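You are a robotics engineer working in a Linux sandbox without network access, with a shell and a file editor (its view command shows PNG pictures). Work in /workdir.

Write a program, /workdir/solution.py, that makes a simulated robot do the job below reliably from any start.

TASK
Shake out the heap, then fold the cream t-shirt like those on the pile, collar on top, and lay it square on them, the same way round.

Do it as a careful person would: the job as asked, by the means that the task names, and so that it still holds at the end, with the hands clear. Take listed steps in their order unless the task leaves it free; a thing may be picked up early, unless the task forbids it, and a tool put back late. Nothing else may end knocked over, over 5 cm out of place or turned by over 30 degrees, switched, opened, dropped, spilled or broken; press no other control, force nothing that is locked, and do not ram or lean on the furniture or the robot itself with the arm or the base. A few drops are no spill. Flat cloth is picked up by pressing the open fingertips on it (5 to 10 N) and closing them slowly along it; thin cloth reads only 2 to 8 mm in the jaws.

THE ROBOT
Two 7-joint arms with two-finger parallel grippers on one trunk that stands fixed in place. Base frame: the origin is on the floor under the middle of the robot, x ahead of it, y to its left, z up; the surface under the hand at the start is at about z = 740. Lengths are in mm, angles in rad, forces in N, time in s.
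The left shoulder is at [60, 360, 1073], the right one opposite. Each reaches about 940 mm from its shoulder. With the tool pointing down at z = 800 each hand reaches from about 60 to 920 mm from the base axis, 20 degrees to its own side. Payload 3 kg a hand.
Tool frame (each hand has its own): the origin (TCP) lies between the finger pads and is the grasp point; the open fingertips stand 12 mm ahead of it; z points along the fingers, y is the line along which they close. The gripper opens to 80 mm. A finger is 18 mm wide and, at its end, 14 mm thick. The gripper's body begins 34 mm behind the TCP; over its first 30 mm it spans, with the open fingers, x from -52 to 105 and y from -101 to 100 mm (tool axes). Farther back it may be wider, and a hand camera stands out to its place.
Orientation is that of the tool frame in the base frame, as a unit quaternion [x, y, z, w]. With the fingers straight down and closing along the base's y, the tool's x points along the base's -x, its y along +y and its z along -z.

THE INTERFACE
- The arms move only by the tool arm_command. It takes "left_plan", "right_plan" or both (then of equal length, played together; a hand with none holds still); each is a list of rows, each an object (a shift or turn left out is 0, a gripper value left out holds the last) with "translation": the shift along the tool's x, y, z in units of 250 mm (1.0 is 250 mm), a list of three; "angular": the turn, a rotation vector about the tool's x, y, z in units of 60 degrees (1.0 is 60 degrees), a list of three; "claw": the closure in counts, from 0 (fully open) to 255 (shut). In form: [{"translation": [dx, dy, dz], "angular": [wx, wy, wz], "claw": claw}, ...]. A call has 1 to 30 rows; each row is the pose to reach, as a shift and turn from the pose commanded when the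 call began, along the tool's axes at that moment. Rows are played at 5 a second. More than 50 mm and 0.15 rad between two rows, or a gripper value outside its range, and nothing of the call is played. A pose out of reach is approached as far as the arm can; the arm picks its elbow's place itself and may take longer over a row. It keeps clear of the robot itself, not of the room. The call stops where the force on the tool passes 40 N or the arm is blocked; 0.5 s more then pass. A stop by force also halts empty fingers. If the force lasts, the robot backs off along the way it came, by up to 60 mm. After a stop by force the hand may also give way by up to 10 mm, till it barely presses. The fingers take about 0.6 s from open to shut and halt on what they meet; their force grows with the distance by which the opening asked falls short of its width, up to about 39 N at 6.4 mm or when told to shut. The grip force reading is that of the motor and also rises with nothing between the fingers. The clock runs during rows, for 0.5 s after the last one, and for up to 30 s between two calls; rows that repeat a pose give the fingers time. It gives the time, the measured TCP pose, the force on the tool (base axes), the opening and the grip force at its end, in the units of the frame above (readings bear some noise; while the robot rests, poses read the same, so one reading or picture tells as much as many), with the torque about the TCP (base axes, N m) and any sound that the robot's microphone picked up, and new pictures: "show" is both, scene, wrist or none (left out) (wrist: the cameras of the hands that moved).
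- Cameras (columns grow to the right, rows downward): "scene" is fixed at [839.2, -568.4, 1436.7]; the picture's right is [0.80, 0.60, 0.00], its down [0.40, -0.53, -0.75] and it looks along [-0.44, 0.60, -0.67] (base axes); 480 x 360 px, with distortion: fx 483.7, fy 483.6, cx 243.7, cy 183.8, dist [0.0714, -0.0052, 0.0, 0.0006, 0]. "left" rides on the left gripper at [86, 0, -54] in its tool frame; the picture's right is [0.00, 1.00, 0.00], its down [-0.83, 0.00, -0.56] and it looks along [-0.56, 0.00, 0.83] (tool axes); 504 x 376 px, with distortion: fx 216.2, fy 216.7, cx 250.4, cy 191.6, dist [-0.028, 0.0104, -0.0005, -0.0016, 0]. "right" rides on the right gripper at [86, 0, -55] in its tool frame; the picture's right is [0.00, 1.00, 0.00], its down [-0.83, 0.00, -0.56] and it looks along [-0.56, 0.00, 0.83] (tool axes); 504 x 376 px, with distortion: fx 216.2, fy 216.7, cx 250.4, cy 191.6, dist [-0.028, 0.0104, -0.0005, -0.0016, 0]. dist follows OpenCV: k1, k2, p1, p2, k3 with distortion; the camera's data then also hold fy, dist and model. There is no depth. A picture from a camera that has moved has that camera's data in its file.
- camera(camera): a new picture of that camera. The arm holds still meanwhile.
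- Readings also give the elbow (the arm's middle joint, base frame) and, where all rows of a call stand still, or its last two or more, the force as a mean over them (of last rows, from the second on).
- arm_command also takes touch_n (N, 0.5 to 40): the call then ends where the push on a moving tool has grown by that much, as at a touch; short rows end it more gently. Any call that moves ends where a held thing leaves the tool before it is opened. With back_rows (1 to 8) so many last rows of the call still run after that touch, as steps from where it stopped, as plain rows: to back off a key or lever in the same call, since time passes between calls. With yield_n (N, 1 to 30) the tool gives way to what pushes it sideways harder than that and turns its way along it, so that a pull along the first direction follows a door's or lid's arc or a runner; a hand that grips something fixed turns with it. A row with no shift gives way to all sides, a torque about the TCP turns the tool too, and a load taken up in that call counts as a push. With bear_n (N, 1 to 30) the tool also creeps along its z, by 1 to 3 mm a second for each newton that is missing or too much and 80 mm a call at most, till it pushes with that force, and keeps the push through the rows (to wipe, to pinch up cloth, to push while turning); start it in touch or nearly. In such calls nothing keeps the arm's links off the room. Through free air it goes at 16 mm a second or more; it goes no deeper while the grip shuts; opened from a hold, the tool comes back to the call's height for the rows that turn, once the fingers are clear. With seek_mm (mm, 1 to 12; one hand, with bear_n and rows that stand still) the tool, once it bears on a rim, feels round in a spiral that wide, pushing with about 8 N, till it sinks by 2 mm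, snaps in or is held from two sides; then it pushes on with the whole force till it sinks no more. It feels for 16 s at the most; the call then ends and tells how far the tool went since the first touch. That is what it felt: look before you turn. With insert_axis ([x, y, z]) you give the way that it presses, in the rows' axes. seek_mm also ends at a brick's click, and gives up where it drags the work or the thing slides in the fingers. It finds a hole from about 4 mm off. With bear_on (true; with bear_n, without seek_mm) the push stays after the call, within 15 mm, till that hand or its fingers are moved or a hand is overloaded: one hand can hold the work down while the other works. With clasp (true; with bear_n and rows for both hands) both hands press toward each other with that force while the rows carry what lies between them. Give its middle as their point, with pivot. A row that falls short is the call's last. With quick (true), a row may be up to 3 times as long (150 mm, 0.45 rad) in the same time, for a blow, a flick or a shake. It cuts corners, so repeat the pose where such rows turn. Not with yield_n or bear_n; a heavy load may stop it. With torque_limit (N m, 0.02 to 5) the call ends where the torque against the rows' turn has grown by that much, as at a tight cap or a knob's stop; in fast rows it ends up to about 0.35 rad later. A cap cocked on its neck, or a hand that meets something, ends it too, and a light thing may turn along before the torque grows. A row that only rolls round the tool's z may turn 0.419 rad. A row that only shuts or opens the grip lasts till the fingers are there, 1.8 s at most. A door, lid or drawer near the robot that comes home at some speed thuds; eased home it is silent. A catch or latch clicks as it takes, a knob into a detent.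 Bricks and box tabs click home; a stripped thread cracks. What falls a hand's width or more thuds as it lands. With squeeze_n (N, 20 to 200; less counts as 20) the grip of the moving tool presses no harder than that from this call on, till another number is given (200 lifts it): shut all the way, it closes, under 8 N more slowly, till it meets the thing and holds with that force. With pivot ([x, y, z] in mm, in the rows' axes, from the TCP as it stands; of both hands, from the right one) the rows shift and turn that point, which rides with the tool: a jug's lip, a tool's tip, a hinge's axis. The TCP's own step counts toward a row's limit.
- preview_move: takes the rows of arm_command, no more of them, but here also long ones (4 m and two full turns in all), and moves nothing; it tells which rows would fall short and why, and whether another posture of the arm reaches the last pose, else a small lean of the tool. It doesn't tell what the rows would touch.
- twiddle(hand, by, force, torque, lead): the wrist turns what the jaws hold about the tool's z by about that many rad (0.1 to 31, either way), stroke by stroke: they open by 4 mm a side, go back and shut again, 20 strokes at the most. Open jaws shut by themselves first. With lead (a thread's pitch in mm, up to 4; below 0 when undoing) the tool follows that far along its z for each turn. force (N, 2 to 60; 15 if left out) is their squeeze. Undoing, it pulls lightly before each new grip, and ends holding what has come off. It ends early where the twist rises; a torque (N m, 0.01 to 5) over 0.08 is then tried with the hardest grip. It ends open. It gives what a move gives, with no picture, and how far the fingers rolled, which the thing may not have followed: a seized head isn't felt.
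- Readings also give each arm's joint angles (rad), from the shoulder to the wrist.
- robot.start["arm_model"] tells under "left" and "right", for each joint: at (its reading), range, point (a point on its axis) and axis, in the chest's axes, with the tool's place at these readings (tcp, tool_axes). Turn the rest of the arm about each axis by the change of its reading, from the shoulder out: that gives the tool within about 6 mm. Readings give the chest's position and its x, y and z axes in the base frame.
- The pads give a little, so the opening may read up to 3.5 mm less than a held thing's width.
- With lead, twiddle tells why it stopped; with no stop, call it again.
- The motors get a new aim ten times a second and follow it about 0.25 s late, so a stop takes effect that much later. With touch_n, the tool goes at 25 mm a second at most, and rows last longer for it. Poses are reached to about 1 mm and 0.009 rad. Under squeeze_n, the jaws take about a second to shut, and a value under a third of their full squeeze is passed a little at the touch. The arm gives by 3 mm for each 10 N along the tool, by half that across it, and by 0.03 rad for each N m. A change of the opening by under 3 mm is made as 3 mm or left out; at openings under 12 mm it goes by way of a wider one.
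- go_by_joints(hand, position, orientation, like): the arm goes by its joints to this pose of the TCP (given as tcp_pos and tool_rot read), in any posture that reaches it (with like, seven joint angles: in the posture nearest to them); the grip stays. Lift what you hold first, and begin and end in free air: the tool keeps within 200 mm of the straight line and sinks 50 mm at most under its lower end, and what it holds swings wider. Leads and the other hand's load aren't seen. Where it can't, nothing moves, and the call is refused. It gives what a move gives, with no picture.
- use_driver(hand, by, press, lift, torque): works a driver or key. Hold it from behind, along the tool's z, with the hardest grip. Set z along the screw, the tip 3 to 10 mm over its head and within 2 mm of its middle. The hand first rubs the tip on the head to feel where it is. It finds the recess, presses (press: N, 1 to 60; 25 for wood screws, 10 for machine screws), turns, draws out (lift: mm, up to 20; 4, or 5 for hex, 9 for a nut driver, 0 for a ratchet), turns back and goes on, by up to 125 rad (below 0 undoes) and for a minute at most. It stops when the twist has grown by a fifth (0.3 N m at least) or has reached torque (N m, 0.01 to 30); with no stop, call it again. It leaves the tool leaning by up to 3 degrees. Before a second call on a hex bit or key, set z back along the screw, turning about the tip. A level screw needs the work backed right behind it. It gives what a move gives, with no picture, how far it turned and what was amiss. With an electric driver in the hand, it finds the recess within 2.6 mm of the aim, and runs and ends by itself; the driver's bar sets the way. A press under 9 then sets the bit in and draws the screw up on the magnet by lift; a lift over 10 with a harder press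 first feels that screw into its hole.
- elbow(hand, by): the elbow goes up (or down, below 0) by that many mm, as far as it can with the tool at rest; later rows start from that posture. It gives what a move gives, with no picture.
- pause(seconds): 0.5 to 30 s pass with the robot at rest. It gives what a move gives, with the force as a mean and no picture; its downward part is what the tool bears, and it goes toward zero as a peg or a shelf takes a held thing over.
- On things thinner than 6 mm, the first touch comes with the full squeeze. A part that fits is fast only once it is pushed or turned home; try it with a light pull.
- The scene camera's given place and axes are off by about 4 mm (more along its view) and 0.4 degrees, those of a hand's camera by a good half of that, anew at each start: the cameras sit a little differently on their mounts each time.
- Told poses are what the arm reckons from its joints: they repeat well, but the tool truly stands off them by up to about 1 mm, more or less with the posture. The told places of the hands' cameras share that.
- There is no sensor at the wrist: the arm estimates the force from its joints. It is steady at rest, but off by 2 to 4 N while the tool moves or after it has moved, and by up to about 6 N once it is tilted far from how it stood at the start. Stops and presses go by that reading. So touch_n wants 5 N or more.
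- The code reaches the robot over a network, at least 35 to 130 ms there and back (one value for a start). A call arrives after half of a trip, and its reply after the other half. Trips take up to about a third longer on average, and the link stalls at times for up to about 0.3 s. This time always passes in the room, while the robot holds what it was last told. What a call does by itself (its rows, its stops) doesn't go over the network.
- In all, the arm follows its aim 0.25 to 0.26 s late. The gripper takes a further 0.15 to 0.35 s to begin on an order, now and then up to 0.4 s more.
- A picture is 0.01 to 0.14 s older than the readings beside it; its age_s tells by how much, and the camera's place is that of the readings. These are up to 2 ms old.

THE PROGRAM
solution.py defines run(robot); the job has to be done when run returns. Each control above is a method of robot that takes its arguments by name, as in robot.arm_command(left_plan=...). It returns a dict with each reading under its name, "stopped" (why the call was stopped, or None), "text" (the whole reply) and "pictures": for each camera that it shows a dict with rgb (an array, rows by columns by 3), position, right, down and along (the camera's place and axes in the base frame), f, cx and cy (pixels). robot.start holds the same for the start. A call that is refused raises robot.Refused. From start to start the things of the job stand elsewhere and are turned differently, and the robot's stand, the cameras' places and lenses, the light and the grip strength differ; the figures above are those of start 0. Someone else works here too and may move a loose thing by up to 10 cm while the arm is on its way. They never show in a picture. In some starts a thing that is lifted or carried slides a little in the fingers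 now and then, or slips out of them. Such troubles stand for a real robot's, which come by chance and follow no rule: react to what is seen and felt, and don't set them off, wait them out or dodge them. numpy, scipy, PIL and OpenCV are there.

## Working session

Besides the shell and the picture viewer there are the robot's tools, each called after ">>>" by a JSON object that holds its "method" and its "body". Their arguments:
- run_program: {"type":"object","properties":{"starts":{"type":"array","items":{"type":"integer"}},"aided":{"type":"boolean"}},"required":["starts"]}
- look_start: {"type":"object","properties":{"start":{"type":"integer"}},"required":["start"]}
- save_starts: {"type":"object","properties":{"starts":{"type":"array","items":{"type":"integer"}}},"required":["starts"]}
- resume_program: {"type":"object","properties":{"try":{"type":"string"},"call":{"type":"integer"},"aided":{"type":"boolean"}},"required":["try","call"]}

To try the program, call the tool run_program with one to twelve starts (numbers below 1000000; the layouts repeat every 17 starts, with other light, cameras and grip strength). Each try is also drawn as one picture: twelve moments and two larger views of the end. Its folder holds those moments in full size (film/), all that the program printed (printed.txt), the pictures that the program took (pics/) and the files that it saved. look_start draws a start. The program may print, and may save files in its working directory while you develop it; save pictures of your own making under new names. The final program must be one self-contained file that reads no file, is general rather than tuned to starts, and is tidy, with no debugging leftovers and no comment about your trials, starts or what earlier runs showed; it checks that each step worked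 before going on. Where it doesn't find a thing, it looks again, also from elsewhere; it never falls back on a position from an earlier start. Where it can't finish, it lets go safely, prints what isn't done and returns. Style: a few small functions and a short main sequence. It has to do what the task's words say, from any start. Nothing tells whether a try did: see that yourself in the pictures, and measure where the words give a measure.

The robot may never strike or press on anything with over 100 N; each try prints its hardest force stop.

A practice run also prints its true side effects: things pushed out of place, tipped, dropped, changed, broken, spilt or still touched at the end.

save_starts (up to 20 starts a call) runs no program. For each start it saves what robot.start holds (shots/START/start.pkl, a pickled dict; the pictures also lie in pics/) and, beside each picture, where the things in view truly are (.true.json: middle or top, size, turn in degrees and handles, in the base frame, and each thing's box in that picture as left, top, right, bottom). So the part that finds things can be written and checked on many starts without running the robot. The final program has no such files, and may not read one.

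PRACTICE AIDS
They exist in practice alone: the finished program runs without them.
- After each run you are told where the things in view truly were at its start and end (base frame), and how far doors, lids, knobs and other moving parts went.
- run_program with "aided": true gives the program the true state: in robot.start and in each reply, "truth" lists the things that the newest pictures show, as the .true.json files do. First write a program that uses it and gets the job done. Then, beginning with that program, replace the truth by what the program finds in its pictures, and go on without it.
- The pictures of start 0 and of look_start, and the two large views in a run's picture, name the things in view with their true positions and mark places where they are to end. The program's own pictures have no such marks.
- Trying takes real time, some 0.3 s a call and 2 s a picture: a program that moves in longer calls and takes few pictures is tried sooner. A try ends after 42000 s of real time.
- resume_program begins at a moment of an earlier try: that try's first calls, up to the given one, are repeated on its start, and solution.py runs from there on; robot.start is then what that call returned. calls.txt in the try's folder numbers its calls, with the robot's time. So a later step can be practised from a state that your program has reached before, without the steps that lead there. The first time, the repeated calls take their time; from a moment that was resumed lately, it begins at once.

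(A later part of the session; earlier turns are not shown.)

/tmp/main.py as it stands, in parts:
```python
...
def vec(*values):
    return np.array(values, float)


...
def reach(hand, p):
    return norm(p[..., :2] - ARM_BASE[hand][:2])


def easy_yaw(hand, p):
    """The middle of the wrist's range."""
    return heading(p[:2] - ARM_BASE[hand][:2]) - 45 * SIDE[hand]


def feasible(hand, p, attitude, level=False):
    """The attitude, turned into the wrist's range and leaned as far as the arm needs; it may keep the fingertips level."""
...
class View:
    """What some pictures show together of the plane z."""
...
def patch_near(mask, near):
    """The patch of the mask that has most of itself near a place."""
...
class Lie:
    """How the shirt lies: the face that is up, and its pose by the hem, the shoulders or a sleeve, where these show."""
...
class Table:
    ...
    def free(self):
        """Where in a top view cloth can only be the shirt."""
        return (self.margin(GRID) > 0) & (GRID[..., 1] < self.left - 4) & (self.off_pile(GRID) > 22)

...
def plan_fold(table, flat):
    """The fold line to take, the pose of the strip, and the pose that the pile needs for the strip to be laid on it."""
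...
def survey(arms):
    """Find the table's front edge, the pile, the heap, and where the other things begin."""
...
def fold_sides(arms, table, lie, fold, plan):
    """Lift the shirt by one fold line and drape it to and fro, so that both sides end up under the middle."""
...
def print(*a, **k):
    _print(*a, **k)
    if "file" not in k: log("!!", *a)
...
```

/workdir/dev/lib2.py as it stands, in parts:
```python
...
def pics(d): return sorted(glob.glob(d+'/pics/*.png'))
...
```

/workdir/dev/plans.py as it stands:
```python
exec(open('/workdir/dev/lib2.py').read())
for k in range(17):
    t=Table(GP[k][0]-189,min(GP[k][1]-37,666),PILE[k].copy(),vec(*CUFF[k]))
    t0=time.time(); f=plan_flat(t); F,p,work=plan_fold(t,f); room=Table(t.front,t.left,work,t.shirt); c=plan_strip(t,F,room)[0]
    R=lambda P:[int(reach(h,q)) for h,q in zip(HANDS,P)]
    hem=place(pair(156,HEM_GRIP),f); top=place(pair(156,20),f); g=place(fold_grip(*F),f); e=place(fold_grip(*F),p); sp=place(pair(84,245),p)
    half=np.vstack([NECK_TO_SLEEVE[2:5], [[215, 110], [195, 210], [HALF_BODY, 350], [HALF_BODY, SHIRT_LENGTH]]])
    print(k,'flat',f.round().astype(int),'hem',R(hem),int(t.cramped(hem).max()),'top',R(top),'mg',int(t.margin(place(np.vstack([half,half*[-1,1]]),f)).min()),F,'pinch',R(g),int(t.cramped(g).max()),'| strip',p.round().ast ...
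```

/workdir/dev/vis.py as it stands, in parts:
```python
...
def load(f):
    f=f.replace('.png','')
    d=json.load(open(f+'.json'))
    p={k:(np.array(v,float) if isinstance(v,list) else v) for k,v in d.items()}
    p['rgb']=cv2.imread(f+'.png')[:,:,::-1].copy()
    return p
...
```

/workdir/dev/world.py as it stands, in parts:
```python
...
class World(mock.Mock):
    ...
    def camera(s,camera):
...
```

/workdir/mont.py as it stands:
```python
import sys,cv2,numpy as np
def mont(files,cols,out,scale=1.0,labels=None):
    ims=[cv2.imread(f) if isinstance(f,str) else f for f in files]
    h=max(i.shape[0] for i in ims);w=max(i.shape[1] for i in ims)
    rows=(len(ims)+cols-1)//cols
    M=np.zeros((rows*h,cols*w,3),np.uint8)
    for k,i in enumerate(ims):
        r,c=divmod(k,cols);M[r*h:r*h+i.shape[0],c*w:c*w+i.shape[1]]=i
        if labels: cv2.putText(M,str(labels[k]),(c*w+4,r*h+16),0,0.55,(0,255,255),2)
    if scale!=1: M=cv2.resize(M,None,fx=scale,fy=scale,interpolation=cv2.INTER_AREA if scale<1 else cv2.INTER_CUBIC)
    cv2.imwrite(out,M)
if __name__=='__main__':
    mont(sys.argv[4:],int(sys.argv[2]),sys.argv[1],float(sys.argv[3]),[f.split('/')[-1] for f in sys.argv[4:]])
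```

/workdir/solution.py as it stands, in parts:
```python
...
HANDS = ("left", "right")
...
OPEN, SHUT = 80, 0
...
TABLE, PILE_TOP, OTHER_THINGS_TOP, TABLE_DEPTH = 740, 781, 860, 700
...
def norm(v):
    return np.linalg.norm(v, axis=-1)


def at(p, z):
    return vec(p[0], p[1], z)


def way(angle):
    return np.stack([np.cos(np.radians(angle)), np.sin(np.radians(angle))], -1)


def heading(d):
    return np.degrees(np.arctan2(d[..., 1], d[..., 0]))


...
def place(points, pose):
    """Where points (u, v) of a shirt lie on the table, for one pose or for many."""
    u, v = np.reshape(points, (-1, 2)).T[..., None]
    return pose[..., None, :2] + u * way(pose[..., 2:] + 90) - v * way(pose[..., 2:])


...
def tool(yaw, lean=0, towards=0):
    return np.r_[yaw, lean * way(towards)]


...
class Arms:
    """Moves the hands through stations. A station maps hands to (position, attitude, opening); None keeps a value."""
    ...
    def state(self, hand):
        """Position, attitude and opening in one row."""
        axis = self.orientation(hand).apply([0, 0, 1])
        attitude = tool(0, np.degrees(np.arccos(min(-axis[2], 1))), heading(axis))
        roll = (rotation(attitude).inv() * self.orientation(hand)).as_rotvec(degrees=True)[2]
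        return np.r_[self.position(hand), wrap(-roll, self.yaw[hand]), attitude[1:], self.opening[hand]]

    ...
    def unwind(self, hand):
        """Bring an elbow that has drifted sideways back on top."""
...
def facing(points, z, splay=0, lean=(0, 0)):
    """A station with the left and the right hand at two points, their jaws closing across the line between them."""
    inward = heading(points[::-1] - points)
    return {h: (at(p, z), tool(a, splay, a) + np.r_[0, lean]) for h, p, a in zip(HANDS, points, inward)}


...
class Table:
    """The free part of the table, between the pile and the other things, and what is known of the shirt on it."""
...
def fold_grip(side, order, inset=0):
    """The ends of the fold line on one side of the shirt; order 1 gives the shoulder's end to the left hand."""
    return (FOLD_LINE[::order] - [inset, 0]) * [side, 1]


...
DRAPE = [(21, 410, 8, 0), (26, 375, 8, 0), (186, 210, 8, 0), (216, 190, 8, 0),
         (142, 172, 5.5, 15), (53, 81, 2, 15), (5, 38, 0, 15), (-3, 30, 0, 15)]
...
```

View /tmp/a.png

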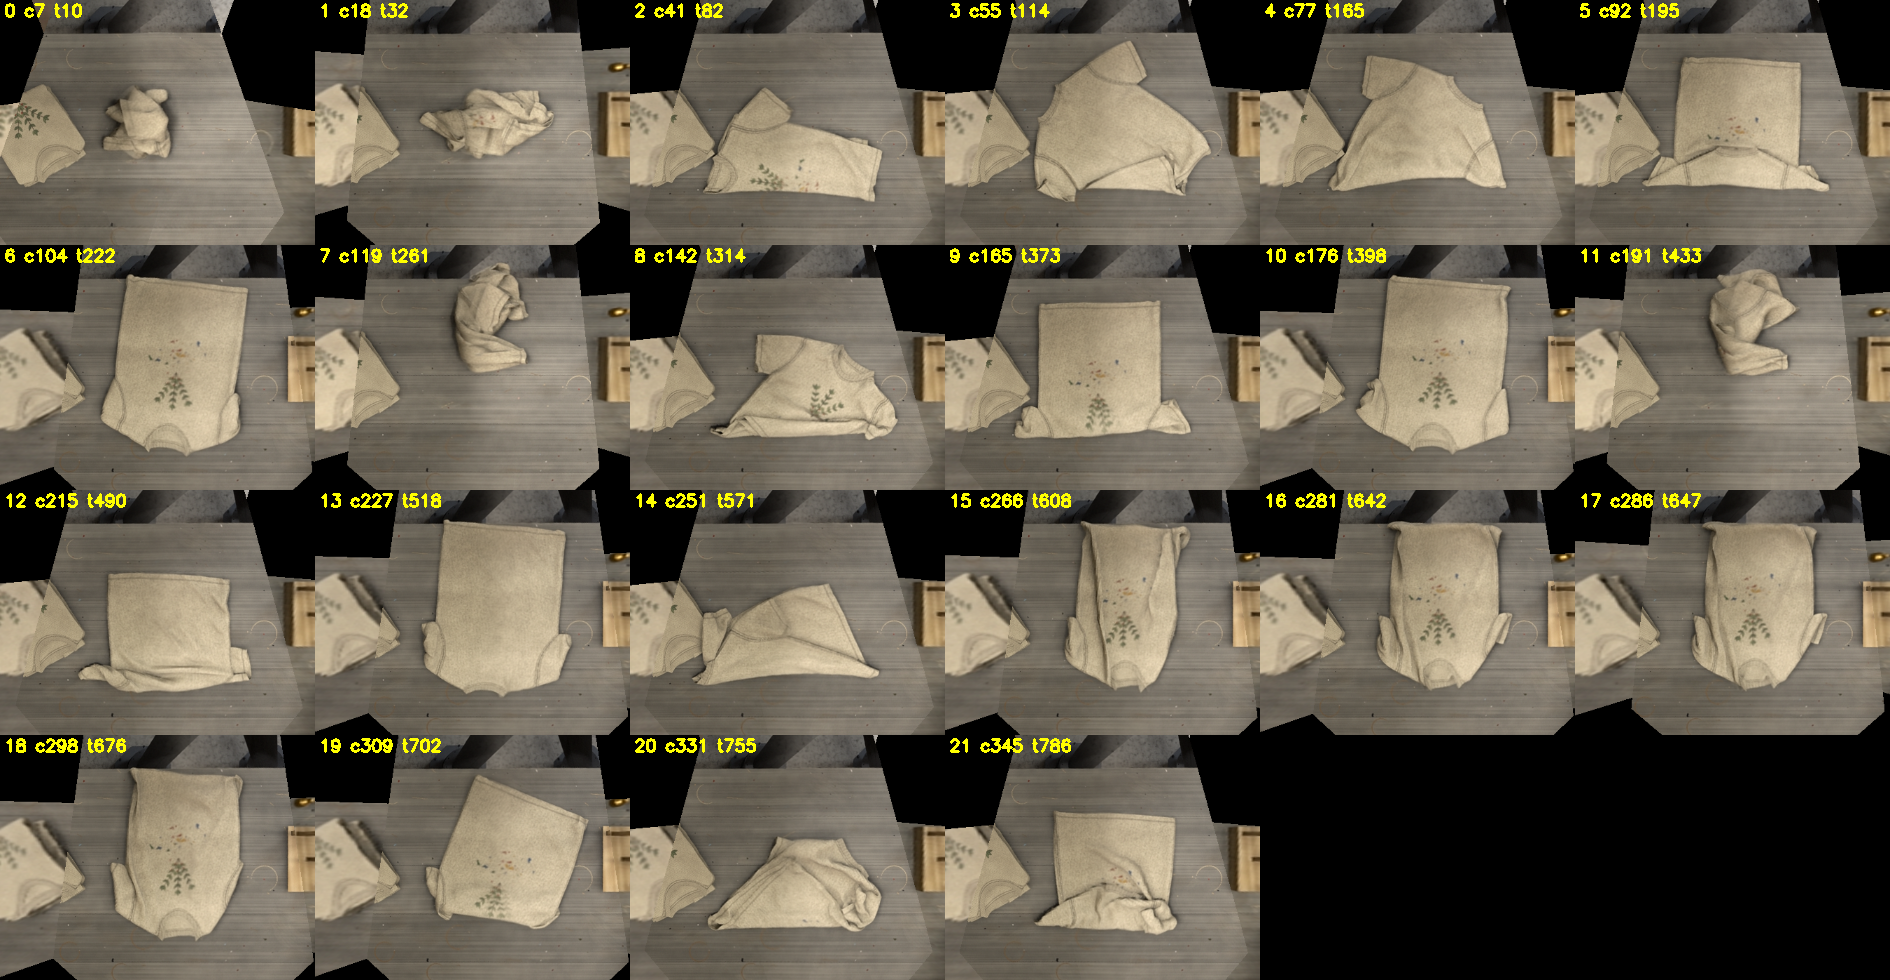

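```bash
cd /workdir; sed -n 103,120p runs/041_start297/calls.txt | tr '\n' ';'; echo; sed -n 175,192p runs/041_start297/calls.txt | tr '\n' ';'; echo; ls runs/041_start297/film; cat dev/world.py | head -120; cat dev/kin.py
```

```text
103 222.4 s go_by_joints;104 222.5 s camera;105 222.6 s camera;106 228.7 s arm_command;107 230.8 s arm_command;108 239.0 s arm_command;109 241.7 s arm_command;110 243.2 s arm_command;111 244.6 s arm_command;112 251.3 s arm_command;113 253.3 s arm_command;114 254.3 s arm_command;115 255.8 s arm_command;116 256.8 s arm_command;117 258.2 s arm_command;118 260.5 s arm_command;119 260.6 s camera;120 260.7 s camera;
175 398.2 s arm_command;176 398.3 s camera;177 398.5 s camera;178 404.5 s arm_command;179 405.7 s arm_command;180 410.3 s arm_command;181 413.1 s arm_command;182 414.6 s arm_command;183 416.1 s arm_command;184 422.8 s arm_command;185 425.1 s arm_command;186 426.6 s arm_command;187 428.0 s arm_command;188 429.0 s arm_command;189 430.4 s arm_command;190 432.7 s arm_command;191 432.8 s camera;192 432.9 s camera;
00_0s.png
01_37s.png
02_62s.png
03_101s.png
04_146s.png
05_183s.png
06_257s.png
07_322s.png
08_451s.png
09_626s.png
10_697s.png
11_812s.png
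"""Mock robot with a toy world that is drawn into the hand cameras. usage: world.py solution.py starts..."""
import sys,os,inspect,runpy,pickle,traceback
sys.path.insert(0,'/workdir/dev')
import mock,kin
exec(open('/workdir/dev/lib2.py').read())
HALF=np.vstack([NECK_TO_SLEEVE,[[175,185],[173,491]]]); SHIRT=np.vstack([HALF,(HALF*[-1,1])[::-1]])
def pose_from(a,b,A,B):
    ang=heading(B-A)-heading(np.diff(place([a,b],vec(0,0,0)),axis=0)[0]); p=vec(0,0,ang); p[:2]=(A+B)/2-place([a,b],p).mean(0); return p
class World(mock.Mock):
    def __init__(s,n):
        super().__init__(n); k=n%17; s.front=GP[k][0]-189; s.left=GP[k][1]-35; s.pile=PILE[k].copy(); s.tip=vec(*CUFF[k])+[12,0]
        s.heap=s.tip+[-20,135]; s.shapes=[s.heap+85*way(np.arange(0,360,20.)),s.tip+np.array([[-15,0],[15,0],[10,90],[-25,90]])]; s.print=None; s.packet=False; s.base={h:s.start['pictures'][h] for h in HANDS}
        s.rel={}
        for h in HANDS:
            R=Rotation.from_quat(s.start[h+'_tool_rot']).inv(); b=s.base[h]
            s.rel[h]={k:R.apply(np.array(b[k])-(np.array(s.start[h+'_tcp_pos']) if k=='position' else 0)) for k in('position','right','down','along')}
    def stack(s): return [f.function for f in inspect.stack(0)]
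    def arm_command(s,**kw):
        st=s.stack(); s.label='/'.join(f for f in st[1:6][::-1] if f not in('play','go','arm_command','<module>','run','wrapped','call'))
        r=super().arm_command(**kw); L,R=(r[h+'_tcp_pos'][:2] for h in HANDS)
        for h in HANDS:
            P,Rr,pts,_=kin.fk(h,s.q[h],True); B=P+mock.BODY@Rr.T
            if h=='right' and min(pts[3][1]-70,B[:,1].min())<s.left-1245+40: s.notes.append(f'  start {s.n} {s.label}: WALL elbow {pts[3].round()}')
            if ((B[:,1]>s.left-5)&(B[:,2]<870)).any(): s.notes.append(f'  start {s.n} {s.label}: CLUTTER {P.round()}')
        if 'shake_by_tip' in st and r['left_tcp_pos'][2]<1080 and s.w['left']<10 and 'take_tips' not in st:
            d=way(-60.); s.shapes=[place([[0,0],[70,70],[70,400],[-70,400],[-70,70]],np.r_[L+230*d,-60])]; s.print=None
        if 'release' in st and 'play' in st and 'go' not in st:
            s.print=None
            if 'put_down' in st: s.packet=0; s.shapes=[*s.shapes[:1],R+np.array([[-15,62],[15,62],[50,-300],[-50,-300]])]
            elif 'lay_stretched' in st and os.environ.get('DIAG') and 'open_up' in st: s.shapes=[place(np.array([p for p in SHIRT if tuple(p)!=(173,491)])*[-1,1],pose_from([-262,130],[160,460],L,R))]
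            elif 'lay_stretched' in st: p=pose_from([250,130],[-250,130],L,R); s.shapes=[place([[265,115],[173,190],[173,491],[-173,491],[-173,190],[-265,115]],p)]; s.print=p
            elif 'spread' in st:
                f=[f for f in inspect.stack(0) if f.function=='spread'][0].frame.f_locals; p=f['plan']; s.shapes=[place(SHIRT,p)]; s.print=p
                if os.environ.get('TWICE') and not getattr(s,'once',0): s.once=1; s.shapes=[place(np.minimum(SHIRT,[999,440]),p)]
            elif 'fold_sides' in st:
                f=[f for f in inspect.stack(0) if f.function=='fold_sides'][0].frame.f_locals; p=f['plan']; s.shapes=[place(rectangle(198,0,486),p)]; s.print=p
            elif any(f.startswith('lay_') for f in st) and r['left_tcp_pos'][2]>790: s.shapes=[]; s.packet=1+(bool(os.environ.get('BADSTACK')) and not getattr(s,'laid',0)); s.laid=1
        if 'slide_pile' in st:
            f=[f for f in inspect.stack(0) if f.function=='slide_pile'][0].frame.f_locals; s.pile=pushed(f['table'].pile,f['target'])
        return r
    def camera(s,camera):
        r=super().camera(camera); P,R=kin.fk(camera,s.q[camera]); pic=dict(s.base[camera])
        for k,v in s.rel[camera].items(): pic[k]=R@v+(P if k=='position' else 0)
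        im=np.zeros((376,504,3),np.uint8); im[:]=(60,60,60)
        def poly(Q,z,col):
            Q=trace(np.vstack([Q,Q[:1]]),10); uv=project(pic,np.c_[Q,np.full(len(Q),z)]); uv=uv[uv[:,0]!=-99]
            if len(uv)>2: cv2.fillPoly(im,[(uv*16).astype(np.int32)],col,cv2.LINE_AA,4)
        def leaves(p,v,z):
            for u in(-45,0,45):
                for dv in(-25,0,25): poly(place([u*(1-dv/50)/1.5,v+dv],p)+7*way(np.arange(0,360,45.)),z,(110,112,75))
        im[:]=(120,112,98); poly(np.array([[-100,-900],[s.front,-900],[s.front,900],[-100,900]]),740,(60,60,60))
        poly(np.array([[160,0],[350,0],[350,130],[160,130]])+[s.front,s.left],740,(190,150,100))
        for Q in s.shapes: poly(Q,744,(190,174,143))
        if s.print is not None: leaves(s.print,160,744)
        poly(place(rectangle(202,-112,114),s.pile),781,(190,174,143)); leaves(s.pile,55,781)
        if s.packet: q=np.r_[place([35*(s.packet-1),0],s.pile)[0],s.pile[2]]; poly(place(rectangle(220,-118,120),q),801,(190,174,143)); leaves(q,45,801)
        pic['rgb']=np.clip(im+np.random.default_rng(0).normal(0,1.5,im.shape),0,255).astype(np.uint8); r['pictures']={camera:pic}; return r
if __name__=='__main__':
    os.makedirs('/tmp/mock',exist_ok=True); f=os.path.abspath(sys.argv[1]); os.chdir('/tmp/mock')
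    for n in map(int,sys.argv[2:]):
        m=World(n)
        try: runpy.run_path(f)['run'](m)
        except Exception as e: print('FAILED',m.label); traceback.print_exc(limit=-3)
        print(f'start {n}: {m.t:.0f}s {m.calls} calls')
        if m.notes: print('\n'.join(dict.fromkeys(m.notes[:14])))
import pickle,numpy as np,sys
sys.path.insert(0,'/workdir/dev')
import os; _c=os.getcwd(); os.chdir('/tmp')
from base import *
os.chdir(_c)
from scipy.optimize import least_squares
ST=pickle.load(open('/workdir/shots/0/start.pkl','rb'))
CH=np.array([0,0,1073.])
def rod(a,t):
    K=np.array([[0,-a[2],a[1]],[a[2],0,-a[0]],[-a[1],a[0],0]]); return np.eye(3)+np.sin(t)*K+(1-np.cos(t))*K@K
def fk(h,q,full=False):
    m=ST['arm_model'][h]; R=np.eye(3); t=np.zeros(3); pts=[];axs=[]
    for i in range(7):
        a=np.array(m['axis'][i]); a/=np.linalg.norm(a); p=np.array(m['point'][i])
        pts.append(R@p+t+CH); axs.append(R@a)
        r=rod(a,q[i]-m['at'][i]); t=R@(p-r@p)+t; R=R@r
    P=R@np.array(m['tcp'])+t+CH; Rt=R@np.array(m['tool_axes']).T
    return (P,Rt,np.array(pts),np.array(axs)) if full else (P,Rt)
def ik(h,p,r,q0=None,n=80):
    r=rotation(r); m=ST['arm_model'][h]; lo,hi=np.array(m['range']).T
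    qn=np.array([0,0,0,2.0,0,1.2,0.0])
    q=np.array(qn if q0 is None else q0,float)
    for i in range(n):
        P,R,pts,axs=fk(h,q,True)
        e=np.r_[(np.array(p)-P)/300,Rot.from_matrix(r.as_matrix()@R.T).as_rotvec()]
        J=np.vstack([np.cross(axs,P-pts).T/300,axs.T])
        free=np.ones(7)
        for _ in range(2):
            Jf=J*free
            d=Jf.T@np.linalg.solve(Jf@Jf.T+0.003*np.eye(6),e)
            free=free*~(((q<=lo+1e-6)&(d<0))|((q>=hi-1e-6)&(d>0)))
        d*=min(1,0.3/(np.abs(d).max()+1e-9))
        q=np.clip(q+d,lo,hi)
        if np.abs(e).max()<1e-3: break
    return q,np.linalg.norm(e[:3])*300,np.linalg.norm(e[3:])
```

```bash
cd /workdir; cat dev/mock.py; python3 dev/plans.py; grep -h "plan_fold" runs/*_start{8,178,229,246,280}/log.txt
```

```text
"""Kinematic stand-in for the robot: checks row limits, reach, joint limits and clearances."""
import pickle,json,numpy as np,sys
sys.path.insert(0,'/workdir/dev')
from scipy.spatial.transform import Rotation as Rot
import kin
def segd(a,b,c,d):
    s=np.linspace(0,1,9)[:,None]
    return np.linalg.norm((a+(b-a)*s)[:,None]-(c+(d-c)*s)[None],axis=-1).min()
def track(h,q,p,R,n=25):
    m=kin.ST['arm_model'][h]; lo,hi=np.array(m['range']).T
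    for i in range(n):
        P,Rr,pts,axs=kin.fk(h,q,True)
        e=np.r_[(p-P)/300,Rot.from_matrix(R@Rr.T).as_rotvec()]
        J=np.vstack([np.cross(axs,P-pts).T/300,axs.T]); free=np.ones(7)
        for _ in range(2):
            Jf=J*free; Jp=Jf.T@np.linalg.inv(Jf@Jf.T+0.001*np.eye(6)); d=Jp@e
            if i<2:
                g=np.zeros(7); g[:3]=np.cross(axs[:3],pts[3]-pts[0])[:,2]/330*0.15; g+=-0.5*(np.clip(q-(hi-.4),0,None)-np.clip(lo+.4-q,0,None))
                d+=(np.eye(7)-Jp@Jf)@g*free
            free=free*~(((q<=lo+1e-6)&(d<0))|((q>=hi-1e-6)&(d>0)))
        d*=min(1,0.2/(np.abs(d).max()+1e-9)); q=np.clip(q+d,lo,hi)
        if i>2 and np.abs(e).max()<1e-3: break
    return q
BODY=np.array([[x,y,z] for x,w in((-52,100),(35,100),(105,30)) for y in(-w,w) for z in(-34,-64)])
def capsules(h,q):
    P,R,pts,_=kin.fk(h,q,True); z=R[:,2]
    return [(pts[1],pts[3],65),(pts[3],pts[4],60),(pts[4],P-210*z,60),(P-260*z,P-110*z,52),(P-65*z+75*R[:,1],P-65*z-75*R[:,1],35),(P-60*z,P-60*z+90*R[:,0],25),(P,P-40*z,15)]
class Mock:
    class Refused(Exception): pass
    mock=True
    def __init__(s,n,verbose=True):
        s.start=pickle.load(open(f'/workdir/shots/{n}/start.pkl','rb')); s.n=n
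        s.start['truth']=json.load(open(f'/workdir/shots/{n}/pics/000_right.true.json'))['things']
        s.q={h:np.array(s.start[h+'_joint angles']) for h in('left','right')}; s.t=0; s.w={'left':80,'right':80}; s.calls=0; s.notes=[]; s.label=''
    def reply(s,stopped=None):
        r={'clock':s.t,'stopped':stopped,'text':'','pictures':{}}
        for h in s.q:
            P,R=kin.fk(h,s.q[h]); r.update({h+'_tcp_pos':P,h+'_tool_rot':Rot.from_matrix(R).as_quat(),h+'_width':s.w[h],h+'_finger_force':20,h+'_contact_force':[0,0,0],h+'_joint angles':s.q[h]})
        return r
    def camera(s,camera):
        s.calls+=1; r=s.reply(); r['pictures']={camera:None}; return r
    def go_by_joints(s,hand,position,orientation,like):
        s.calls+=1; s.t+=2; s.q[hand]=track(hand,np.array(like),np.array(position),Rot.from_quat(orientation).as_matrix(),60); return s.reply()
    def pause(s,seconds): s.t+=seconds; return s.reply()
    def arm_command(s,left_plan=None,right_plan=None,quick=False,**o):
        s.calls+=1
        plans={h:p for h,p in(('left',left_plan),('right',right_plan)) if p}
        assert len({len(p) for p in plans.values()})==1
        base={h:kin.fk(h,s.q[h]) for h in plans}; prev={h:(np.zeros(3),Rot.identity()) for h in plans}; bad={}
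        def note(k,v,txt):
            if k not in bad or v>bad[k][0]: bad[k]=(v,txt)
        for i in range(len(next(iter(plans.values())))):
            for h,p in plans.items():
                d=np.array(p[i].get('translation',[0,0,0]))*250; a=Rot.from_rotvec(np.array(p[i].get('angular',[0,0,0]))*np.pi/3); k=3 if quick else 1
                assert np.linalg.norm(d-prev[h][0])<=50*k and (prev[h][1].inv()*a).magnitude()<=0.15*k,('step',s.calls,i,np.linalg.norm(d-prev[h][0]),(prev[h][1].inv()*a).magnitude())
                prev[h]=(d,a); P=base[h][0]+base[h][1]@d; R=base[h][1]@a.as_matrix()
                q0=s.q[h]; s.q[h]=q=track(h,q0,P,R); Pp,Rr,pts,_=kin.fk(h,q,True)
                if 'claw' in p[i]: s.w[h]=max(6,80*(1-p[i]['claw']/255))
                e=np.linalg.norm(P-Pp); ea=Rot.from_matrix(R@Rr.T).magnitude()
                if e>3 or ea>.02: note('short'+h,e,f'{h} SHORT {e:.0f}mm {ea:.2f} at {P.round()} q={q.round(2)}')
                r=np.linalg.norm(pts[4]-pts[0])
                if r>708: note('str'+h,r,f'{h} stretched {r:.0f} at {P.round()}')
                lo,hi=np.array(kin.ST['arm_model'][h]['range']).T; mg=np.minimum(q-lo,hi-q); mg[3]=hi[3]-q[3]
                if mg.min()<0.07: note('lim'+h,-mg.min(),f'{h} joint{mg.argmin()+1} margin {mg.min():.2f} at {P.round()} q={q.round(2)}')
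                z=(P+BODY@R.T)[:,2].min(); bx=max((P+BODY@R.T)[:,0].max(),(P-210*R[:,2])[0]+60)-getattr(s,'front',999)
                if bx>702: note('back'+h,bx,f'{h} BACK {bx:.0f} at {P.round()}')
                if z<748: note('low'+h,-z,f'{h} body z {z:.0f} at {P.round()}')
            gap=min(segd(a,b,c,d)-r1-r2 for a,b,r1 in capsules('left',s.q['left']) for c,d,r2 in capsules('right',s.q['right']))
            if gap<(0 if 'pile' in s.label or 'release' in s.label or 'pictures' in s.label else 25): note('gap',-gap,f'arms gap {gap:.0f} at L{kin.fk("left",s.q["left"])[0].round()} R{kin.fk("right",s.q["right"])[0].round()}')
            s.t+=0.2
        s.t+=0.6
        for v,txt in bad.values(): s.notes.append(f'  start {s.n} call {s.calls} t={s.t:.0f} {s.label}: {txt}')
        return s.reply()
if __name__=='__main__':
    import runpy,os
    os.makedirs('/tmp/mock',exist_ok=True); f=os.path.abspath(sys.argv[1]); os.chdir('/tmp/mock')
    for n in map(int,sys.argv[2:]):
        m=Mock(n)
        try: runpy.run_path(f)['run'](m)
        except AssertionError as e: print('FAILED',m.label,e)
        print(f'start {n}: {m.t:.0f}s {m.calls} calls'); 
        if m.notes: print('\n'.join(m.notes))
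0 flat [825 -83   0] hem [413, 320] 0 top [798, 754] mg 17 (1, -1) pinch [459, 811] 0 | strip [ 835 -239  -30] end [502, 817] 0 spine [727, 548] 5 mg 26 cost 3015 over -1 2.1s
1 flat [795  54  15] hem [367, 353] 0 top [694, 798] mg 46 (1, 1) pinch [702, 459] 0 | strip [755  90  15] end [653, 469] 0 spine [504, 569] 0 mg 36 cost 374 over 0 1.9s
2 flat [815 154   5] hem [289, 438] 0 top [723, 829] mg 38 (-1, 1) pinch [781, 482] 0 | strip [805 334  35] end [775, 540] 0 spine [505, 765] 0 mg 49 cost 1457 over -53 1.2s
3 flat [ 815 -161   -5] hem [443, 287] 5 top [832, 722] mg 43 (1, -1) pinch [488, 779] 0 | strip [ 805 -281  -30] end [504, 777] 2 spine [727, 507] 0 mg 33 cost 1244 over 24 2.0s
4 flat [795 139 -15] hem [327, 528] 0 top [758, 762] mg 39 (-1, -1) pinch [318, 785] 0 | strip [755  79   0] end [434, 734] 2 spine [491, 573] 0 mg 41 cost 3429 over -44 1.5s
5 flat [825  12  15] hem [419, 367] 0 top [733, 815] mg 38 (1, 1) pinch [744, 443] 0 | strip [805  36  10] end [723, 483] 0 spine [565, 584] 0 mg 36 cost 1341 over -1 2.6s
6 flat [815 174   5] hem [284, 453] 0 top [722, 838] mg 26 (-1, 1) pinch [774, 498] 0 | strip [785 390  40] end [757, 567] 0 spine [487, 792] 0 mg 47 cost 1909 over -64 1.4s
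7 flat [795 151 -15] hem [329, 539] 0 top [757, 767] mg 37 (-1, -1) pinch [311, 791] 0 | strip [755  67 -15] end [338, 714] 0 spine [502, 598] 7 mg 26 cost 6667 over -118 1.4s
8 flat [ 835 -202   -5] hem [487, 298] 14 top [868, 741] mg 13 (1, -1) pinch [533, 782] 0 | strip [ 855 -274  -25] end [539, 818] 27 spine [759, 549] 1 mg 12 cost 18873 over 52 2.3s
9 flat [795  25 -15] hem [329, 430] 0 top [776, 716] mg 46 (-1, -1) pinch [396, 731] 0 | strip [755 -23 -10] end [446, 680] 0 spine [534, 530] 0 mg 33 cost 542 over -100 1.6s
10 flat [775 303  10] hem [227, 512] 0 top [674, 881] mg 13 (-1, 1) pinch [706, 560] 0 | strip [735 435  40] end [704, 564] 4 spine [433, 788] 0 mg 42 cost 5525 over -154 1.4s
11 flat [805 150   5] hem [281, 428] 0 top [713, 818] mg 28 (-1, 1) pinch [774, 473] 0 | strip [765 234  30] end [752, 443] 0 spine [483, 667] 0 mg 49 cost 637 over -69 1.4s
12 flat [775  81  20] hem [367, 354] 0 top [657, 802] mg 37 (1, 1) pinch [670, 438] 0 | strip [755  93  15] end [652, 472] 0 spine [502, 570] 0 mg 36 cost 372 over -13 2.8s
13 flat [785  38 -20] hem [338, 472] 0 top [778, 702] mg 34 (-1, -1) pinch [352, 724] 0 | strip [755 -34 -20] end [388, 667] 0 spine [545, 547] 0 mg 40 cost 689 over -128 1.0s
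14 flat [775  -3 -20] hem [333, 431] 0 top [778, 678] mg 37 (-1, -1) pinch [376, 697] 0 | strip [775 -75 -15] end [466, 677] 0 spine [578, 529] 0 mg 34 cost 490 over -20 1.2s
15 flat [795 138 -15] hem [327, 527] 0 top [758, 761] mg 30 (-1, -1) pinch [318, 784] 0 | strip [755  66 -10] end [371, 717] 4 spine [497, 584] 7 mg 32 cost 5171 over -52 1.3s
16 flat [775  80  20] hem [367, 354] 0 top [657, 802] mg 37 (1, 1) pinch [670, 437] 0 | strip [755  92  15] end [652, 471] 0 spine [503, 570] 0 mg 36 cost 373 over 0 2.8s
   * plan_fold ((1, -1), [854.0, -278.1, -25.0], [546.0, -442.1, 23.1])
```

```bash
cd /workdir; ls runs/041_start297/pics | grep png | head -8; cat > dev/offline.py <<'E'
exec(open('/workdir/dev/lib2.py').read())
class Fake:
    def __init__(s,files): s.files=list(files)
    def pictures(s,station,**idle): return [load(s.files.pop(0)) for h in station]
    def position(s,h): return vec(370,330,1150)
def table_of(d):
    F=[f for f in pics(d) if not os.path.basename(f).startswith('000')]
    return survey(Fake(F))
def lie_at(d,t,call):
    F=[f for f in pics(d) if not os.path.basename(f).startswith('000')]
    cams=[int(l.split()[0]) for l in open(d+'/calls.txt') if l.split()[-1]=='camera']; i=cams.index(call)
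    A,B=load(F[i]),load(F[i+1]); V=View([A,B]); c=np.r_[560,(A['position'][1]+B['position'][1])/2]
    return Lie(V,patch_near(V.cloth&t.free(),c))
E
python3 - <<'E'
exec(open('/workdir/dev/offline.py').read())
d='runs/041_start297'; t=table_of(d); print(t.front,t.left,t.pile)
for c in (104,176):
    lie=lie_at(d,t,c); print(lie.by_shoulders); fold,plan,work=plan_fold(t,lie.by_shoulders); print(fold,plan,work)
    class A:
        def pinch(s,st,*a,**k): print('pinch',{h:(v[0].round(),v[1].round(),int(reach(h,v[0]))) for h,v in st.items()})
        def go(s,*sts,**k):
            for st in sts: print('  ',{h:(v[0].round().tolist(),feasible(h,v[0],v[1]).round().tolist(),int(reach(h,v[0])),int(easy_yaw(h,v[0]))) for h,v in st.items()})
        def release(s,h): pass
    fold_sides(A(),t,lie,fold,plan)
E
```

```text
000_left.png
000_right.png
000_scene.png
002_left.png
003_right.png
006_right.png
008_left.png
009_right.png
332.0 120.0 [ 618.91015625 -597.05615234   32.00538254]
[ 831.74874169 -225.7772286    -7.12734824]
(1, -1) [ 852.         -273.05615234  -25.        ] [ 546.91015625 -445.05615234   18.68696935]
pinch {'left': (array([373., -77., 740.]), array([-6.,  0.,  0.]), 537), 'right': (array([ 800., -123.,  740.]), array([174.,   0.,   0.]), 777)}
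   {'left': ([368.0, -103.0, 860.0], [-7.0, 0.0, -0.0], 555, -101), 'right': ([801.0, -157.0, 860.0], [173.0, -0.0, 0.0], 767, 60)}
   {'left': ([364.0, -133.0, 1000.0], [-7.0, 0.0, -0.0], 578, -103), 'right': ([797.0, -187.0, 1000.0], [173.0, -0.0, 0.0], 756, 58)}
   {'left': ([365.0, -123.0, 1150.0], [-7.0, 0.0, -0.0], 571, -102), 'right': ([798.0, -177.0, 1150.0], [173.0, 10.0, 2.0], 760, 58)}
   {'left': ([467.0, 21.0, 1150.0], [-33.0, 0.0, -0.0], 529, -84), 'right': ([833.0, -216.0, 1150.0], [147.0, 16.0, 3.0], 785, 55)}
   {'left': ([465.0, 17.0, 1115.0], [-33.0, 0.0, -0.0], 530, -85), 'right': ([830.0, -221.0, 1115.0], [147.0, 12.0, 2.0], 782, 55)}
   {'left': ([397.0, -128.0, 950.0], [-33.0, 0.0, -0.0], 593, -100), 'right': ([763.0, -366.0, 950.0], [147.0, -0.0, 0.0], 702, 44)}
   {'left': ([384.0, -156.0, 930.0], [-33.0, 0.0, -0.0], 609, -102), 'right': ([750.0, -393.0, 930.0], [147.0, -0.0, 0.0], 690, 42)}
   {'left': ([411.0, -97.0, 912.0], [-31.0, -6.0, -14.0], 575, -97), 'right': ([786.0, -318.0, 912.0], [150.0, -6.0, -14.0], 727, 48)}
   {'left': ([442.0, -28.0, 821.0], [-27.0, -6.0, -14.0], 544, -90), 'right': ([830.0, -226.0, 821.0], [153.0, 4.0, -12.0], 782, 54)}
   {'left': ([459.0, 9.0, 778.0], [-25.0, -6.0, -14.0], 531, -86), 'right': ([854.0, -175.0, 778.0], [155.0, 15.0, -9.0], 815, 58)}
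   {'left': ([462.0, 16.0, 770.0], [-25.0, -6.0, -14.0], 529, -85), 'right': ([857.0, -168.0, 770.0], [155.0, 17.0, -8.0], 820, 58)}
[ 831.1212525  -206.5058612    -5.36190728]
(1, -1) [ 852.         -273.05615234  -25.        ] [ 546.91015625 -445.05615234   18.68696935]
pinch {'left': (array([369., -72., 740.]), array([-4.,  0.,  0.]), 530), 'right': (array([ 793., -105.,  740.]), array([176.,   0.,   0.]), 776)}
   {'left': ([366.0, -98.0, 860.0], [-5.0, 0.0, -0.0], 550, -101), 'right': ([796.0, -138.0, 860.0], [175.0, -0.0, 0.0], 768, 61)}
   {'left': ([363.0, -128.0, 1000.0], [-5.0, 0.0, -0.0], 574, -103), 'right': ([793.0, -168.0, 1000.0], [175.0, -0.0, 0.0], 757, 59)}
   {'left': ([364.0, -118.0, 1150.0], [-5.0, 0.0, -0.0], 566, -102), 'right': ([794.0, -158.0, 1150.0], [175.0, 10.0, 3.0], 761, 60)}
   {'left': ([469.0, 20.0, 1150.0], [-33.0, 0.0, -0.0], 531, -84), 'right': ([831.0, -215.0, 1150.0], [147.0, 15.0, 3.0], 784, 55)}
   {'left': ([466.0, 16.0, 1115.0], [-33.0, 0.0, -0.0], 532, -85), 'right': ([829.0, -220.0, 1115.0], [147.0, 11.0, 2.0], 781, 55)}
   {'left': ([399.0, -130.0, 950.0], [-33.0, 0.0, -0.0], 595, -100), 'right': ([761.0, -365.0, 950.0], [147.0, -0.0, 0.0], 701, 44)}
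   {'left': ([386.0, -157.0, 930.0], [-33.0, 0.0, -0.0], 610, -102), 'right': ([748.0, -392.0, 930.0], [147.0, -0.0, 0.0], 689, 42)}
   {'left': ([412.0, -98.0, 912.0], [-30.0, -6.0, -14.0], 577, -97), 'right': ([785.0, -317.0, 912.0], [149.0, -6.0, -14.0], 725, 48)}
   {'left': ([444.0, -29.0, 821.0], [-27.0, -6.0, -14.0], 546, -90), 'right': ([829.0, -225.0, 821.0], [153.0, 3.0, -12.0], 780, 54)}
   {'left': ([461.0, 8.0, 778.0], [-25.0, -6.0, -14.0], 533, -86), 'right': ([852.0, -174.0, 778.0], [155.0, 14.0, -9.0], 813, 58)}
   {'left': ([464.0, 15.0, 770.0], [-25.0, -6.0, -14.0], 531, -85), 'right': ([856.0, -167.0, 770.0], [155.0, 17.0, -8.0], 818, 58)}
```

```bash
cd /workdir; cat src/[0-9]_*.py > solution.py; cat >> solution.py <<'E'


def run(robot):
    class P:
        start, Refused = robot.start, robot.Refused
        def __getattr__(s, name):
            def call(**k):
                r = getattr(robot, name)(**k)
                if name == "arm_command":
                    print(round(r["clock"], 1), [(np.round(r[h + "_tcp_pos"]).tolist(), np.round(r[h + "_elbow"]).tolist(), np.round(r[h + "_joint angles"], 2).tolist()) for h in HANDS], r["stopped"],
                          [l[:400] for l in r["text"].split("\n") if ":" not in l[:24] or "reach" in l or "short" in l])
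                return r
            return call
    arms = Arms(P())
    table = arms.table = Table(332.0, 120.0, vec(618.9, -597, 32), vec(590, -200))
    spots = vec(560, -200) + [[0, 190], [0, -190]]
    arms.go({h: (at(p, 1080), tool(heading(table.shirt - p)), OPEN) for h, p in zip(HANDS, spots)})
    for h in HANDS: arms.unwind(h)
    fold, plan, pose = (1, -1), vec(852, -273, -25), vec(831.7, -225.8, -7.1)
    side, order = fold
    ends = np.array([[373., -77], [800, -123]])
    arms.go(facing(ends, 835), facing(ends, 800))
    half = norm(ends[0] - ends[1]) / 2 + 3
    def held(base, inset, height, skew=0, lean=0):
        line = place(fold_grip(*fold, inset), base).mean(0) + np.outer([order, -order], half * way(base[2] - side * skew))
        return facing(line, TABLE + height, 0, lean * way(base[2] - 90 * side))
    try:
        arms.go(held(pose, 30, 120), held(pose, 60, 260), held(pose, 50, 410), held(plan, *DRAPE[0]), rest=2)
        arms.go(*(held(plan, *point) for point in DRAPE[1:-2]), step=35)
    except Setback as e:
        print("Setback", e)
E
```

```text
(no output)
```

>>> {"method": "run_program", "body": {"starts": [8], "aided": true}}

```text
start 8: the program ran to its end; ended at 14 s after 4 calls; force stops 0; side effects: none; picture: runs/042_start8/film.png
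truly, at the start (base frame, mm): cream t-shirt middle [591.0, -298.0, 773.0], its own corners (two of the hem, then the upper outer ends) [[575.0, -347.0, 775.0], [561.0, -327.0, 741.0], [589.0, -257.0, 741.0], [640.0, -407.0, 751.0]], the middle of its top edge [654.0, -291.0, 742.0], 17% lying open; small green olive panel middle [524.0, 157.0, 800.0], turned -90.0 degrees; small blue lily panel middle [594.0, 185.0, 800.0], turned -90.0 degrees; brass finial nut middle [434.0, 160.0, 754.0], turned 90.0 degrees; folded cream t-shirt middle [623.0, -598.0, 771.0], turned -58.0 degrees; folded cream t-shirt middle [628.0, -589.0, 750.0], turned -61.0 degrees; small red jug panel middle [664.0, 213.0, 800.0], turned -90.0 degrees; brass finial nut middle [434.0, 225.0, 754.0], turned 90.0 degrees
truly, at the end (base frame, mm): cream t-shirt middle [591.0, -298.0, 773.0], its own corners (two of the hem, then the upper outer ends) [[575.0, -347.0, 775.0], [561.0, -327.0, 741.0], [589.0, -257.0, 741.0], [640.0, -407.0, 751.0]], the middle of its top edge [654.0, -291.0, 742.0], 17% lying open; brass finial nut middle [434.0, 160.0, 754.0], turned 90.0 degrees; small green olive panel middle [524.0, 157.0, 800.0], turned -90.0 degrees; small blue lily panel middle [594.0, 185.0, 800.0], turned -90.0 degrees; brass finial nut middle [434.0, 225.0, 754.0], turned 90.0 degrees; small red jug panel middle [664.0, 213.0, 800.0], turned -90.0 degrees; folded cream t-shirt middle [628.0, -589.0, 750.0], turned -61.0 degrees; folded cream t-shirt middle [623.0, -598.0, 771.0], turned -58.0 degrees
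3.2 [([560.0, -10.0, 1080.0], [187.0, 279.0, 1363.0], [0.47, 0.22, 0.18, 1.75, -0.04, 1.17, -0.75]), ([560.0, -390.0, 1080.0], [96.0, -363.0, 1398.0], [-0.04, -0.14, -0.02, 2.21, -0.0, 1.08, -1.47])] None ["left joints allow a turn about the tool's z of: [2.967, -2.793]", "right joints allow a turn about the tool's z of: [3.491, -2.094]"]
6.7 [([374.0, -78.0, 799.0], [198.0, 196.0, 1319.0], [0.83, 0.46, 0.11, 2.25, -0.11, 0.43, 0.92]), ([801.0, -122.0, 802.0], [371.0, -285.0, 1138.0], [0.18, 1.12, 0.22, 1.02, -0.24, 1.02, -2.63])] None ["left joints allow a turn about the tool's z of: [5.236, -1.92]", "right joints allow a turn about the tool's z of: [4.887, -1.047]"]
10.5 [([466.0, 21.0, 1150.0], [98.0, 327.0, 1396.0], [0.66, -0.1, 0.04, 1.98, 0.0, 1.26, 0.11]), ([833.0, -216.0, 1150.0], [316.0, -328.0, 1274.0], [0.05, 0.66, 0.22, 1.0, -0.16, 1.22, -2.32])] None ["left joints allow a turn about the tool's z of: [3.665, -1.92]", "right joints allow a turn about the tool's z of: [4.538, -1.396]"]
14.4 [([443.0, -29.0, 821.0], [222.0, 237.0, 1328.0], [0.56, 0.42, 0.21, 2.27, 0.43, 0.41, -0.11]), ([831.0, -225.0, 822.0], [373.0, -300.0, 1146.0], [0.17, 1.09, 0.09, 1.01, -0.34, 1.05, -2.3])] None ["left joints allow a turn about the tool's z of: [4.538, -2.443]", "right joints allow a turn about the tool's z of: [4.712, -1.396]"]
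```

```bash
cd /workdir; cat src/[0-9]_*.py > solution.py; cat >> solution.py <<'E'


def run(robot):
    class P:
        start, Refused = robot.start, robot.Refused
        def __getattr__(s, name):
            def call(**k):
                r = getattr(robot, name)(**k)
                if name == "arm_command":
                    print(round(r["clock"], 1), len(k.get("left_plan") or k.get("right_plan")), [(np.round(r[h + "_tcp_pos"]).tolist(), r[h + "_width"], np.round(r[h + "_elbow"]).tolist(), np.round(r[h + "_joint angles"], 2).tolist()) for h in HANDS], r["stopped"],
                          [l[:400] for l in r["text"].split("\n") if (":" not in l[:24] or "reach" in l or "short" in l) and "allow a turn" not in l])
                    s.text = r["text"]
                return r
            return call
    proxy = P()
    arms = Arms(proxy)
    table = arms.table = Table(332.0, 120.0, vec(618.9, -597, 32), vec(590, -196))
    view = View([robot.camera(camera=h)["pictures"][h] for h in HANDS])
    lie = Lie(view, patch_near(view.cloth & table.free(), table.shirt))
    fold, plan, work = plan_fold(table, lie.by_shoulders)
    print(lie.by_shoulders, fold, plan, work, [arms.state(h).round() for h in HANDS])
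    try:
        fold_sides(arms, table, lie, fold, plan)
    except Setback as e:
        print("Setback", e, proxy.text[:2500])
E
```

```text
(no output)
```

>>> {"method": "resume_program", "body": {"try": "041_start297", "call": 103}}

```text
start 297: the program ran to its end; ended at 250 s after 9 calls; force stops 0; side effects: none; picture: runs/043_start297/film.png
truly, at the start (base frame, mm): cream t-shirt middle [591.0, -298.0, 773.0], its own corners (two of the hem, then the upper outer ends) [[575.0, -347.0, 775.0], [561.0, -327.0, 741.0], [589.0, -257.0, 741.0], [640.0, -407.0, 751.0]], the middle of its top edge [654.0, -291.0, 742.0], 17% lying open; folded cream t-shirt middle [623.0, -598.0, 771.0], turned -58.0 degrees; small green olive panel middle [524.0, 157.0, 800.0], turned -90.0 degrees; folded cream t-shirt middle [628.0, -589.0, 750.0], turned -61.0 degrees; small blue lily panel middle [594.0, 185.0, 800.0], turned -90.0 degrees; brass finial nut middle [434.0, 160.0, 754.0], turned 90.0 degrees; small red jug panel middle [664.0, 213.0, 800.0], turned -90.0 degrees; brass finial nut middle [434.0, 225.0, 754.0], turned 90.0 degrees
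truly, at the end (base frame, mm): cream t-shirt middle [656.0, -170.0, 747.0], its own corners (two of the hem, then the upper outer ends) [[436.0, -38.0, 742.0], [423.0, -86.0, 742.0], [776.0, -165.0, 741.0], [747.0, -279.0, 753.0]], the middle of its top edge [857.0, -251.0, 742.0], 52% lying open; small green olive panel middle [524.0, 157.0, 800.0], turned -90.0 degrees; brass finial nut middle [434.0, 160.0, 754.0], turned 90.0 degrees; brass finial nut middle [434.0, 225.0, 754.0], turned 90.0 degrees
[ 831.39145016 -226.57622292   -7.15172966] (1, -1) [ 852. -273.  -25.] [ 546.9        -445.           18.69235188] [array([ 561.,   11., 1081.,  -82.,   -0.,   -0.,   80.]), array([ 560., -368., 1081.,   82.,   -0.,   -0.,   80.])]
228.5 16 [([373.0, -79.0, 768.0], 44.9, [191.0, 167.0, 1302.0], [0.98, 0.54, -0.03, 2.23, 0.04, 0.37, 0.82]), ([803.0, -124.0, 770.0], 44.9, [367.0, -260.0, 1123.0], [0.32, 1.16, -0.02, 1.01, 0.01, 0.95, -2.72])] None []
230.4 3 [([373.0, -77.0, 756.0], 44.1, [195.0, 162.0, 1295.0], [0.98, 0.57, -0.03, 2.22, 0.04, 0.35, 0.81]), ([799.0, -124.0, 756.0], 43.8, [367.0, -259.0, 1118.0], [0.32, 1.18, -0.02, 1.02, 0.01, 0.92, -2.72])] None []
238.6 7 [([372.0, -78.0, 755.0], 4.3, [195.0, 161.0, 1294.0], [0.98, 0.57, -0.03, 2.22, 0.04, 0.34, 0.82]), ([801.0, -124.0, 755.0], 3.8, [368.0, -260.0, 1115.0], [0.32, 1.19, -0.01, 1.0, 0.0, 0.93, -2.72])] None []
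242.7 17 [([469.0, 21.0, 1146.0], 4.3, [103.0, 329.0, 1395.0], [0.84, -0.09, -0.14, 1.98, -0.02, 1.25, 0.13]), ([833.0, -218.0, 1146.0], 3.8, [310.0, -310.0, 1276.0], [0.22, 0.64, -0.06, 1.03, 0.05, 1.2, -2.4])] None []
247.3 20 [([460.0, -3.0, 770.0], 4.1, [240.0, 213.0, 1302.0], [0.66, 0.54, 0.07, 2.22, 0.62, 0.38, -0.3]), ([856.0, -168.0, 770.0], 3.8, [369.0, -259.0, 1106.0], [0.36, 1.22, -0.16, 0.99, -0.12, 0.7, -2.31])] None []
248.8 2 [([460.0, -3.0, 771.0], 32.2, [239.0, 213.0, 1303.0], [0.66, 0.54, 0.07, 2.22, 0.62, 0.39, -0.29]), ([856.0, -168.0, 771.0], 31.6, [369.0, -259.0, 1107.0], [0.36, 1.22, -0.16, 0.99, -0.12, 0.7, -2.31])] None []
250.3 4 [([460.0, -3.0, 841.0], 32.2, [203.0, 238.0, 1340.0], [0.7, 0.36, 0.02, 2.27, 0.54, 0.5, -0.19]), ([857.0, -168.0, 840.0], 31.6, [360.0, -261.0, 1154.0], [0.36, 1.07, -0.15, 1.08, -0.13, 0.76, -2.32])] None []
```

```bash
cd /workdir; cat > solution.py <<'E'
def run(robot):
    print(robot.start["stopped"])
    print(robot.start["text"][:3000])
E
```

```text
(no output)
```

>>> {"method": "resume_program", "body": {"try": "041_start297", "call": 109}}

```text
start 297: the program ran to its end; ended at 242 s after 0 calls; force stops 0; side effects: smock is still touched; picture: runs/044_start297/film.png
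truly, at the start (base frame, mm): cream t-shirt middle [591.0, -298.0, 773.0], its own corners (two of the hem, then the upper outer ends) [[575.0, -347.0, 775.0], [561.0, -327.0, 741.0], [589.0, -257.0, 741.0], [640.0, -407.0, 751.0]], the middle of its top edge [654.0, -291.0, 742.0], 17% lying open; folded cream t-shirt middle [623.0, -598.0, 771.0], turned -58.0 degrees; small green olive panel middle [524.0, 157.0, 800.0], turned -90.0 degrees; folded cream t-shirt middle [628.0, -589.0, 750.0], turned -61.0 degrees; small blue lily panel middle [594.0, 185.0, 800.0], turned -90.0 degrees; brass finial nut middle [434.0, 160.0, 754.0], turned 90.0 degrees; small red jug panel middle [664.0, 213.0, 800.0], turned -90.0 degrees; brass finial nut middle [434.0, 225.0, 754.0], turned 90.0 degrees
truly, at the end (base frame, mm): cream t-shirt middle [614.0, -154.0, 1010.0], its own corners (two of the hem, then the upper outer ends) [[361.0, -105.0, 1062.0], [366.0, -130.0, 873.0], [730.0, -185.0, 783.0], [742.0, -144.0, 977.0]], the middle of its top edge [833.0, -179.0, 1052.0], 12% lying open
None
clock: 241.7
left_tcp_pos: [363.6, -123.1, 1130.9]
left_tool_rot: [0.063, 0.998, 0.001, 0.002]
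left_contact_force: [0.7, -1.7, -2.4]
left_moment: [0.0, 0.02, 0.01]
left_width: 4.3
left_finger_force: 8.5
left_joint angles: [1.005, 0.031, 0.005, 1.874, -0.005, 1.236, 0.885]
left_elbow: [109.0, 281.8, 1386.0]
left hand out of reach, approached as far as the arm can: row 10 (row 10: the arm would meet the other arm; short by 15.0 mm and 0.0 rad)
right_tcp_pos: [800.7, -177.1, 1143.5]
right_tool_rot: [0.995, -0.061, 0.077, -0.027]
right_contact_force: [-0.2, -0.4, -1.0]
right_moment: [0.0, 0.14, -0.02]
right_width: 3.8
right_finger_force: 26.9
right_joint angles: [0.244, 0.632, -0.003, 1.011, 0.007, 1.335, -2.779]
right_elbow: [306.1, -299.0, 1279.0]
left joints allow a turn about the tool's z of: [0.0, -1.047]
right joints allow a turn about the tool's z of: [0.175, -0.873]
chest position: [0.2, 0.2, 1073.1]
chest axes: [[1.0, 0.0, -0.0004], [0.0, 1.0, 0.0], [0.0004, 0.0, 1.0]]
```

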